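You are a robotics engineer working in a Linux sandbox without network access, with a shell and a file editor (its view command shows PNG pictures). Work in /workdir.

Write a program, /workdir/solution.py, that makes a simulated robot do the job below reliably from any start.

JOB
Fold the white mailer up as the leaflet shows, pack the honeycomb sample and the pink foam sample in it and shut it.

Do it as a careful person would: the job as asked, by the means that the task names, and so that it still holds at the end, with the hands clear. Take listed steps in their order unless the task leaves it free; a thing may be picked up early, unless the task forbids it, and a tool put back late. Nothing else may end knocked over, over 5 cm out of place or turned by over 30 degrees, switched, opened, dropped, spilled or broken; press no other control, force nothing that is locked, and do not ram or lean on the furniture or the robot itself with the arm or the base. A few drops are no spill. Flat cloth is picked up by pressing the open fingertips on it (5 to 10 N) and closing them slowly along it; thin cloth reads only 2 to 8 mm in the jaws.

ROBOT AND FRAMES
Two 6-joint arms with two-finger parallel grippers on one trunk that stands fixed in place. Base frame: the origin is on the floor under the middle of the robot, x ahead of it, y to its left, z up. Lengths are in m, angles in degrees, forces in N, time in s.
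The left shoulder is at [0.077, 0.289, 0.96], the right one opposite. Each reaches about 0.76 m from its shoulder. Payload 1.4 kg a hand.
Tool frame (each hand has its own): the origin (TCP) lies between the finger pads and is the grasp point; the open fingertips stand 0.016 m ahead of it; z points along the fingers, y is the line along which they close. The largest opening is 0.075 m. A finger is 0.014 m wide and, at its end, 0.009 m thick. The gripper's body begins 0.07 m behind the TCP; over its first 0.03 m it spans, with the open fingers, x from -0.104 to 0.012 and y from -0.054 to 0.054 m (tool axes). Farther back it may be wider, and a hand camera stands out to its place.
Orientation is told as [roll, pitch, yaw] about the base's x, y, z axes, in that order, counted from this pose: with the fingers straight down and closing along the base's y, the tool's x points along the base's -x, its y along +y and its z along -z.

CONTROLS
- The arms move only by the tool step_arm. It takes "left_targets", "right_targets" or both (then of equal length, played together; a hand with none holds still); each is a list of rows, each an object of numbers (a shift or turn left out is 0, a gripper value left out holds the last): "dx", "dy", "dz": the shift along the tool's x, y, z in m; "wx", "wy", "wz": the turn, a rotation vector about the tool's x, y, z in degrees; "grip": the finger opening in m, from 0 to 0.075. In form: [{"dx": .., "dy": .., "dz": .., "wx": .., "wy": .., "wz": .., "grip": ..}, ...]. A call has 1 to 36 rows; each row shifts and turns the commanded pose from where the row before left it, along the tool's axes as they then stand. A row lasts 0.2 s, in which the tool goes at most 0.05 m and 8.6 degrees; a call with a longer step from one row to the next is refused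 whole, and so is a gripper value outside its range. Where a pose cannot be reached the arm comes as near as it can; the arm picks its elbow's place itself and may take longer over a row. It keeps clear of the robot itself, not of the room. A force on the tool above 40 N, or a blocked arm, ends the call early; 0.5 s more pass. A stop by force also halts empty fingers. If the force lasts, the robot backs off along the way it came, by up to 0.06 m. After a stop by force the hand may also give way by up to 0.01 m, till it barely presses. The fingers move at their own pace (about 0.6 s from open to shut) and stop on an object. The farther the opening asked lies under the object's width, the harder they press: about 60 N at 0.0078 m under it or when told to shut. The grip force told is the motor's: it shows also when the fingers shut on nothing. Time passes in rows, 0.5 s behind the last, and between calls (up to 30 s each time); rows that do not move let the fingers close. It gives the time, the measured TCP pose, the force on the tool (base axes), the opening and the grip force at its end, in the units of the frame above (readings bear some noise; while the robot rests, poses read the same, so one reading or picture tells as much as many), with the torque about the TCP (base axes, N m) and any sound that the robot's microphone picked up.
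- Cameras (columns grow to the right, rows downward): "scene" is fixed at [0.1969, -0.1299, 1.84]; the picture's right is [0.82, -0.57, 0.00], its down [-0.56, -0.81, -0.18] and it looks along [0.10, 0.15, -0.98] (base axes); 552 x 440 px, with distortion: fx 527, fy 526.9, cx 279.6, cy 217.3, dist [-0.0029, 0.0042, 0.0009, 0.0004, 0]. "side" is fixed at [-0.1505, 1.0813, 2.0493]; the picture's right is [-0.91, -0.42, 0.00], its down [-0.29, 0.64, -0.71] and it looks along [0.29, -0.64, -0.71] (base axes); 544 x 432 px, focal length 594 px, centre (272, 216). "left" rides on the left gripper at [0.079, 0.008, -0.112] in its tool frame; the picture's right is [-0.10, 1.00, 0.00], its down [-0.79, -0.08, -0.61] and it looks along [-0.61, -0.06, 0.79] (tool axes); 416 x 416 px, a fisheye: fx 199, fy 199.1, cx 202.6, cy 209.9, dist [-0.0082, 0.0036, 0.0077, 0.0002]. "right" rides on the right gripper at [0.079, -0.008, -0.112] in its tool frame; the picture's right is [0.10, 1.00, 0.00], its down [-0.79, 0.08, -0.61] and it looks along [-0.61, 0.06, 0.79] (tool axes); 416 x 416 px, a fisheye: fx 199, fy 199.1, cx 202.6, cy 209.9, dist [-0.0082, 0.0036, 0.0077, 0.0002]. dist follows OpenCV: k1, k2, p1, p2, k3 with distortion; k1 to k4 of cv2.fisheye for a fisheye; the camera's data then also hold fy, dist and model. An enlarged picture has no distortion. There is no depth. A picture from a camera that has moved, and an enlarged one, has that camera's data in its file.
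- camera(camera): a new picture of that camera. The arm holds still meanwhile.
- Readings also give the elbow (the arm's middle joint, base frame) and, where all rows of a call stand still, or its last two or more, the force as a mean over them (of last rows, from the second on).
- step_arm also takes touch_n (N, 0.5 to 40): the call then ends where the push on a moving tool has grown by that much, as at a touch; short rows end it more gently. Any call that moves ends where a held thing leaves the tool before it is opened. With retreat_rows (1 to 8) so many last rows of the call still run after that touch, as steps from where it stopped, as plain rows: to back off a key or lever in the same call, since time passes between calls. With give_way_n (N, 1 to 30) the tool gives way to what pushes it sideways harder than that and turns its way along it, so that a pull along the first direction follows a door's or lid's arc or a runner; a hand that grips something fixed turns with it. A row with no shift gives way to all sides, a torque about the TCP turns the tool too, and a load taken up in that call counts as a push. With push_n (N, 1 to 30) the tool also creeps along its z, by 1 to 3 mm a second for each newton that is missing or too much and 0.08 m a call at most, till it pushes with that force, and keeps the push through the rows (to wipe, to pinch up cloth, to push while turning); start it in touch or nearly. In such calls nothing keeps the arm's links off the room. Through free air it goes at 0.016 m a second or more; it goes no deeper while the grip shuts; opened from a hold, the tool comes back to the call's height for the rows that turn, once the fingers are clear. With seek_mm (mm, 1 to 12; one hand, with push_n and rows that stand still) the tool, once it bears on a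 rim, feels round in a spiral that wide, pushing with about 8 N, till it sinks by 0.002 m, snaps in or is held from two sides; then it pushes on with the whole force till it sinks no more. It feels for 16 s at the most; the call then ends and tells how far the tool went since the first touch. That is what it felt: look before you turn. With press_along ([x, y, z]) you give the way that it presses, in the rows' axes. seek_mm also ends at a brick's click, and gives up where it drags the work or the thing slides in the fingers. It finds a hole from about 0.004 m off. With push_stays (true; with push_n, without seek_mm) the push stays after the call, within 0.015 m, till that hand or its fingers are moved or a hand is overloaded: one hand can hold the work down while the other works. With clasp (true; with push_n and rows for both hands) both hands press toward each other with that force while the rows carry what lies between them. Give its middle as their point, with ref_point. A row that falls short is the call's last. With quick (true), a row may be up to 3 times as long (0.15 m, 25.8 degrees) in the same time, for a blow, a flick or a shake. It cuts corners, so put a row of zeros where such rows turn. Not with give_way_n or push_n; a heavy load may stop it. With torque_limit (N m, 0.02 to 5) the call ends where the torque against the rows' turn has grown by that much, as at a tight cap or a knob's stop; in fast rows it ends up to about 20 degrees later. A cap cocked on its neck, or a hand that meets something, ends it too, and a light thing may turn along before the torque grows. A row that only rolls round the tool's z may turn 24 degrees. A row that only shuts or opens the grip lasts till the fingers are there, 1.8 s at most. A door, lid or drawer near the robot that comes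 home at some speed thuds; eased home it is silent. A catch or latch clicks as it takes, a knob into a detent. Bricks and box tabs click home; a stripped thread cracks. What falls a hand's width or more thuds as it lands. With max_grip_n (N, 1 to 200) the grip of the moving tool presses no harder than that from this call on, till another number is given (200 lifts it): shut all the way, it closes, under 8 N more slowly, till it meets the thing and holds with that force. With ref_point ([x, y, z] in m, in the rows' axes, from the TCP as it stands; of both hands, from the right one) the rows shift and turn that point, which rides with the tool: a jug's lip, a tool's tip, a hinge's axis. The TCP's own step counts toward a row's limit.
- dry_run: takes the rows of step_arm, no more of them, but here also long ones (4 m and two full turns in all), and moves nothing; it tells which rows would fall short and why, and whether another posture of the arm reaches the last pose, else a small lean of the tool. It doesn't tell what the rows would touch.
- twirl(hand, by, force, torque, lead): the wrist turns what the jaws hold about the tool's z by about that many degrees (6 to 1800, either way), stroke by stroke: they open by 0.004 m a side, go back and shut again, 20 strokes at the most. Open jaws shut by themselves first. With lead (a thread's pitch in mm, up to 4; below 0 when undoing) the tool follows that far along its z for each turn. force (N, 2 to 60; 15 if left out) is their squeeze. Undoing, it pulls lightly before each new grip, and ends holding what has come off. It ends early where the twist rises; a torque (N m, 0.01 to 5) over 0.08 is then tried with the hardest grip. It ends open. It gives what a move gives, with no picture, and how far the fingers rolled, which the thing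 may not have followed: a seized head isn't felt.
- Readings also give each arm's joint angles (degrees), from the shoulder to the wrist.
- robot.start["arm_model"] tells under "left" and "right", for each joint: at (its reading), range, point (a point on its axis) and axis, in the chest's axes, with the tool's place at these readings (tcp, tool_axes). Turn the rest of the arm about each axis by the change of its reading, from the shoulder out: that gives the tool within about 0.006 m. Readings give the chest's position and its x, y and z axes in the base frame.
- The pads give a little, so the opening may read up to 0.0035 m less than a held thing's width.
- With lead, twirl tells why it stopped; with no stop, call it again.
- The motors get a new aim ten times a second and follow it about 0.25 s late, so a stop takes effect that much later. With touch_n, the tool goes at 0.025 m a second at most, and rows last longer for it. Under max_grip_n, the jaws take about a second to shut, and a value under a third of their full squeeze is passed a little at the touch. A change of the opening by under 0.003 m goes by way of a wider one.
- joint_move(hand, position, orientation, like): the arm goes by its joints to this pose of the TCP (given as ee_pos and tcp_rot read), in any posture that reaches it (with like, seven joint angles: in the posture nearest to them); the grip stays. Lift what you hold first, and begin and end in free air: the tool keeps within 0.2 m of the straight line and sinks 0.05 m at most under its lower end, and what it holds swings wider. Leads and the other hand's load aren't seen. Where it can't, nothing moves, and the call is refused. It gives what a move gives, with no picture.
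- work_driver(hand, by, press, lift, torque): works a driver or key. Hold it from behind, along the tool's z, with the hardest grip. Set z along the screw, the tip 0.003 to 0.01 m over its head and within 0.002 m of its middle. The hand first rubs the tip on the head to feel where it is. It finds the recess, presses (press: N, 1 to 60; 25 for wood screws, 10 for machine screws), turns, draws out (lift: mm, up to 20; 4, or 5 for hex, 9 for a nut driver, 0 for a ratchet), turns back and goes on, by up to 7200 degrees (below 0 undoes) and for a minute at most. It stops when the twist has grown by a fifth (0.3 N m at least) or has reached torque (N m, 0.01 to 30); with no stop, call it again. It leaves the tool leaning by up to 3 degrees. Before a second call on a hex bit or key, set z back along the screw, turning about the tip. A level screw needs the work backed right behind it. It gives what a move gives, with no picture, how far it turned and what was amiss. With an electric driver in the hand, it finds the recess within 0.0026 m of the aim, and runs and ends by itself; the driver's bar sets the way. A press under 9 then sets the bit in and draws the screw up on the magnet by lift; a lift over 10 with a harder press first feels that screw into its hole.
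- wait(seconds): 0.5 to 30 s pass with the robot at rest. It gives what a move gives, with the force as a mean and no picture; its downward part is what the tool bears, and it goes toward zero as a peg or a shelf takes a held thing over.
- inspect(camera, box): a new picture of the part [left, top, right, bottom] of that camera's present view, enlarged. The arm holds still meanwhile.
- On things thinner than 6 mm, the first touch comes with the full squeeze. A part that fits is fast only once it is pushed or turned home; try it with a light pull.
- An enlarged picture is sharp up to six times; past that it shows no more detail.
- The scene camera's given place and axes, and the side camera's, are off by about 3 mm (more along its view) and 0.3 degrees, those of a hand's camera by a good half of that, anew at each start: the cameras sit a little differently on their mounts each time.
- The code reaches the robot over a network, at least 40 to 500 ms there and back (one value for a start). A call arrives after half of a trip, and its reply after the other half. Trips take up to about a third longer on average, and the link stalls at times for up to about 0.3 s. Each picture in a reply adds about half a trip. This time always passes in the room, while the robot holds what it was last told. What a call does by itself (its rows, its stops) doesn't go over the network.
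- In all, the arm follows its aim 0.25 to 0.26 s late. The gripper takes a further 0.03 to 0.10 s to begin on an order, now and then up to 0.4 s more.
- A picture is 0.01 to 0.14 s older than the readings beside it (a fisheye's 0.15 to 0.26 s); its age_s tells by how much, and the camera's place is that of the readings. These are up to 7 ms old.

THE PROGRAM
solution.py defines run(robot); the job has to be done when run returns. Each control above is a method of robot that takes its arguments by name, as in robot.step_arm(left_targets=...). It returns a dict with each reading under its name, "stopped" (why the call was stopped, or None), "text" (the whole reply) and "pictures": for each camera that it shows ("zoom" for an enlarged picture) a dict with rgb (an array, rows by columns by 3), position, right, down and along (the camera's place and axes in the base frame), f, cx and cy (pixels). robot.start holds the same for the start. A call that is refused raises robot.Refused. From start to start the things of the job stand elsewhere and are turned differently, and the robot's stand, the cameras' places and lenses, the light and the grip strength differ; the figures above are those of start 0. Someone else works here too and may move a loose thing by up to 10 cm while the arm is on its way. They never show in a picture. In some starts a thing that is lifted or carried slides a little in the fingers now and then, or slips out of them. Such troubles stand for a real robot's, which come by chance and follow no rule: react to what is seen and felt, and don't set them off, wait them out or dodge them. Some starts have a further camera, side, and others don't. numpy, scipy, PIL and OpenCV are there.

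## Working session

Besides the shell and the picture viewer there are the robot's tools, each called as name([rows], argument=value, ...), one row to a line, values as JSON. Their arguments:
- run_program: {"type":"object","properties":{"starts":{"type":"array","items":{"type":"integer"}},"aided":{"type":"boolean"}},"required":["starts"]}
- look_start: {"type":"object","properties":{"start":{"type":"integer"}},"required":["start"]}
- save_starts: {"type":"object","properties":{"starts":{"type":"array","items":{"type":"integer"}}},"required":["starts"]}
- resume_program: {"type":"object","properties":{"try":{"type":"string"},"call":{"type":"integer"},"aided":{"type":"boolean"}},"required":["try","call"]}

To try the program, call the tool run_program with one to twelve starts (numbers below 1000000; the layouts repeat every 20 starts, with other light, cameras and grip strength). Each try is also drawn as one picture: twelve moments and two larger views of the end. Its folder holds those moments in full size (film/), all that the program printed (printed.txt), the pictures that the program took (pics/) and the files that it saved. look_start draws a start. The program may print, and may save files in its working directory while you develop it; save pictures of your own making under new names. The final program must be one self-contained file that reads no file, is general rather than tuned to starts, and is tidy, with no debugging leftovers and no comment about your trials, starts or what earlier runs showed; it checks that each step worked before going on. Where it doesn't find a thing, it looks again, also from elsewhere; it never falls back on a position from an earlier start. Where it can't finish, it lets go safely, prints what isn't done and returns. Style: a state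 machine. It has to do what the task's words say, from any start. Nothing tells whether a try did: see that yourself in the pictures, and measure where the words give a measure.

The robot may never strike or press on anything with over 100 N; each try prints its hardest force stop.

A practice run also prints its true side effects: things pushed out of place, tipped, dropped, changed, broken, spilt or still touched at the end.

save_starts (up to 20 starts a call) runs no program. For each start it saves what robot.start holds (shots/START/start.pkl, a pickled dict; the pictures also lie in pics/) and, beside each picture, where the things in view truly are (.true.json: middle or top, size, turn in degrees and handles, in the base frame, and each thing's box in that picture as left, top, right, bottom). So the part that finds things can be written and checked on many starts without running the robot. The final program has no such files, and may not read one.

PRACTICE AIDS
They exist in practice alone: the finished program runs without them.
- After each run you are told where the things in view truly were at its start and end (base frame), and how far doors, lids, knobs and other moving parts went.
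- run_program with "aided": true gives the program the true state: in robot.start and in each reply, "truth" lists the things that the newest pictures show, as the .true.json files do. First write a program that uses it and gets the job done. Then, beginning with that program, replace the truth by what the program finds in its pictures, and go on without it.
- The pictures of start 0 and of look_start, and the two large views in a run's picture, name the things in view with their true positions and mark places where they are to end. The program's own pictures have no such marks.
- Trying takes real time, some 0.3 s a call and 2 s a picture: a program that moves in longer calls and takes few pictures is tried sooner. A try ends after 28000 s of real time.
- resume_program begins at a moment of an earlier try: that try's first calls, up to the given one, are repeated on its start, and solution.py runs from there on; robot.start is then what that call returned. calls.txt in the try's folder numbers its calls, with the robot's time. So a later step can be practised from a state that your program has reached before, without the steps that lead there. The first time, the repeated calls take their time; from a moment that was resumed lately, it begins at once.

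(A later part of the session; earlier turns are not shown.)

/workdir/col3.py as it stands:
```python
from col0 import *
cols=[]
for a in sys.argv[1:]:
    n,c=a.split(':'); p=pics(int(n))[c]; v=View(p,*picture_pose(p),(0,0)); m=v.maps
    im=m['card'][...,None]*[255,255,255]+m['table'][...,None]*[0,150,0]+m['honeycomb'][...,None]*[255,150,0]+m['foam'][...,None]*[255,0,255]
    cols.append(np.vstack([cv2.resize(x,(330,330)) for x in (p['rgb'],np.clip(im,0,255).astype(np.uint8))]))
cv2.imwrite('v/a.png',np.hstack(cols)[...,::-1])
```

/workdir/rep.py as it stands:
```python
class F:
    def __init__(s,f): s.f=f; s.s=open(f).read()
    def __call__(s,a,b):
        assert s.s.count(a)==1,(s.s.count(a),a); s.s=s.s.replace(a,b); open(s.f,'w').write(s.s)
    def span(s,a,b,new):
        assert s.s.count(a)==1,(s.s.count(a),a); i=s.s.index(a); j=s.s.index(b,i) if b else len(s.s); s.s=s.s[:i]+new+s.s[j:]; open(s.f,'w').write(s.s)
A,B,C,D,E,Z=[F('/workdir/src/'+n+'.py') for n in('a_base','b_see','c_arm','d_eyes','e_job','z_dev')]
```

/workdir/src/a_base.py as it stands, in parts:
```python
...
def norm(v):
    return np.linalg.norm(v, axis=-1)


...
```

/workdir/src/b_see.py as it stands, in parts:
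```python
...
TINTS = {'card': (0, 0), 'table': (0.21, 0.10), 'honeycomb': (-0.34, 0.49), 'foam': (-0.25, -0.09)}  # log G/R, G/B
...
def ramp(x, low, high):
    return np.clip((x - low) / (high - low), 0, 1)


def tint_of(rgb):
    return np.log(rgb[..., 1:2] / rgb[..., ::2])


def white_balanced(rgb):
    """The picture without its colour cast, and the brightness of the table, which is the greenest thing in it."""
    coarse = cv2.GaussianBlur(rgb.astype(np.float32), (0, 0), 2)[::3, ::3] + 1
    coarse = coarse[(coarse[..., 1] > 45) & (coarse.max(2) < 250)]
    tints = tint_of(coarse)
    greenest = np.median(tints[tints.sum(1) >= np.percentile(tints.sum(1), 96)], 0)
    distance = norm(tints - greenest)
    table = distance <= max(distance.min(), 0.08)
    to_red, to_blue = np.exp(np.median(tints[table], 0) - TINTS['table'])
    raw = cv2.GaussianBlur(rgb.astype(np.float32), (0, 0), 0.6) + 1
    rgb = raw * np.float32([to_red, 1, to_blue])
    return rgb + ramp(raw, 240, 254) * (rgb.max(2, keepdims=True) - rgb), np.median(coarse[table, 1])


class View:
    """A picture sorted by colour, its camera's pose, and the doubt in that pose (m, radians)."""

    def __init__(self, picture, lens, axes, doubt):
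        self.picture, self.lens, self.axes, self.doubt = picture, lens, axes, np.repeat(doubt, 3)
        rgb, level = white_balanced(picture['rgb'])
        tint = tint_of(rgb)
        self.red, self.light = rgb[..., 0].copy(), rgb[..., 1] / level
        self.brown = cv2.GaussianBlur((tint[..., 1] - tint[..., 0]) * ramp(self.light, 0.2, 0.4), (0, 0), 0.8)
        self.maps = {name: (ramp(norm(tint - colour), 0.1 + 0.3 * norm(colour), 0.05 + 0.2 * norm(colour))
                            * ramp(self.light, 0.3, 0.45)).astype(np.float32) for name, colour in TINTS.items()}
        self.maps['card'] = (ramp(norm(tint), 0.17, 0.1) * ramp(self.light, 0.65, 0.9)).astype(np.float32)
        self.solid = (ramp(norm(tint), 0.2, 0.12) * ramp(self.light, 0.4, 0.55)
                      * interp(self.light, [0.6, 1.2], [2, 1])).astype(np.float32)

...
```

View /workdir/v/a.png

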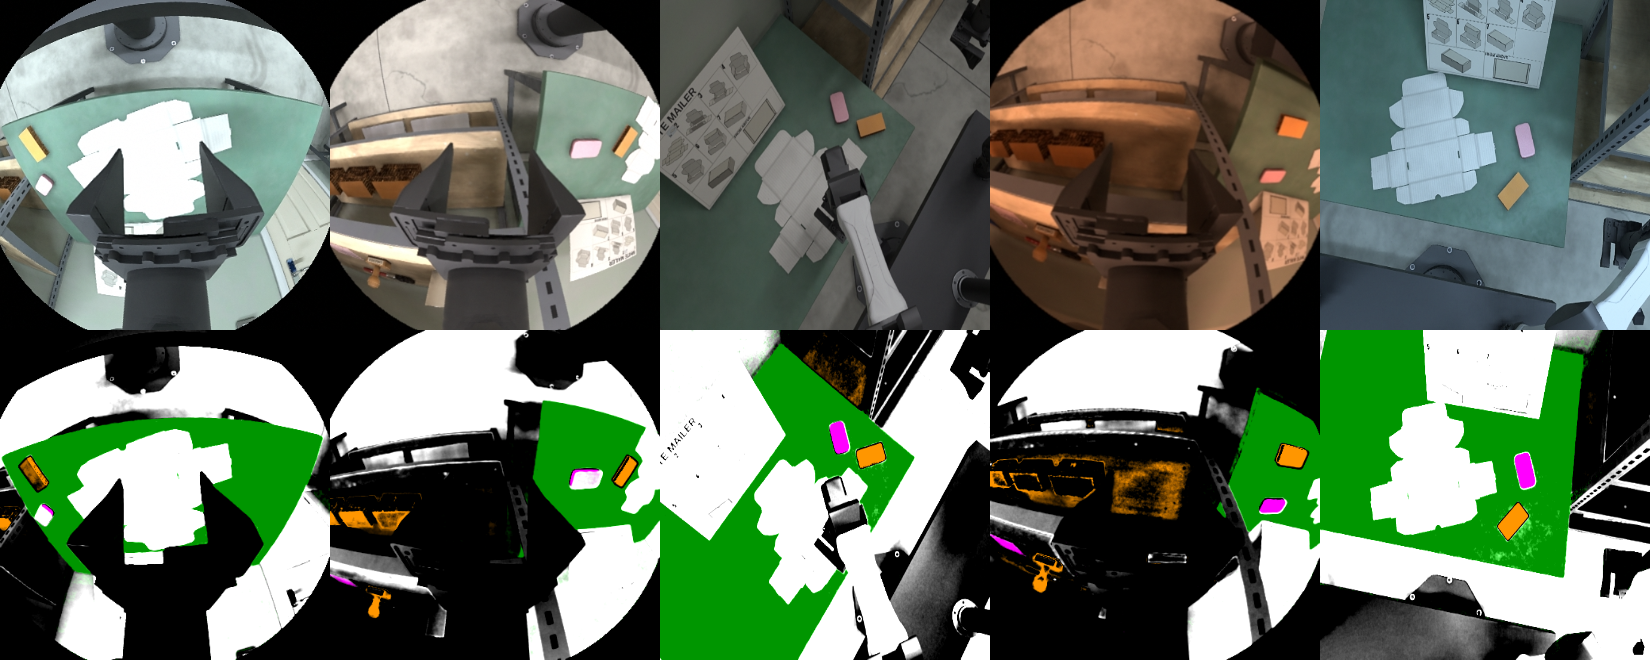

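```bash
cd /workdir && cat > /tmp/p.py <<'EOF'
from rep import *
B.span("def white_balanced(rgb):","class View:",'''def table_colour(rgb):
    """The colour cast and the brightness of a picture, judged by the table, which is the greenest thing in it."""
    pixels = cv2.GaussianBlur(rgb, (0, 0), 2)[::3, ::3]
    pixels = pixels[(pixels[..., 1] > min(45, pixels[..., 1].mean())) & (pixels.max(2) < 250)]
    tints = tint_of(pixels)
    distance = norm(tints - np.median(tints[tints.sum(1) >= np.percentile(tints.sum(1), 96)], 0))
    table = distance <= max(distance.min(), 0.08)
    return np.median(tints[table], 0) - TINTS['table'], np.median(pixels[table, 1])


def balanced(rgb, cast):
    """The picture without its cast. Overexposed channels are filled in from the others, as for card or a sample."""
    clipped = ramp(rgb, 240, 254)
    rgb = rgb * np.exp(np.float32([cast[0], 0, cast[1]]))
    rgb += clipped * (rgb.max(2, keepdims=True) - rgb)
    red = rgb[..., 1] * np.exp(interp(tint_of(rgb)[..., 1], [-0.065, -0.035, 0.15, 0.3], [0.25, 0, 0, 0.34]))
    rgb[..., 0] += clipped[..., 0] * np.maximum(red - rgb[..., 0], 0)
    return rgb


''')
B("""        rgb, level = white_balanced(picture['rgb'])
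""","""        rgb = cv2.GaussianBlur(picture['rgb'].astype(np.float32), (0, 0), 0.6) + 1
        cast, level = table_colour(rgb)
        rgb = balanced(rgb, cast)
""")
EOF
PYTHONPATH=.:$PYTHONPATH python /tmp/p.py; OMP_NUM_THREADS=1 python col3.py 1018:left 1056:right 1051:left 5:left 1042:left;  cat /tmp/bash_jobs.1000/ce3b484f65f4/stdout
```

```text
(no output)
```

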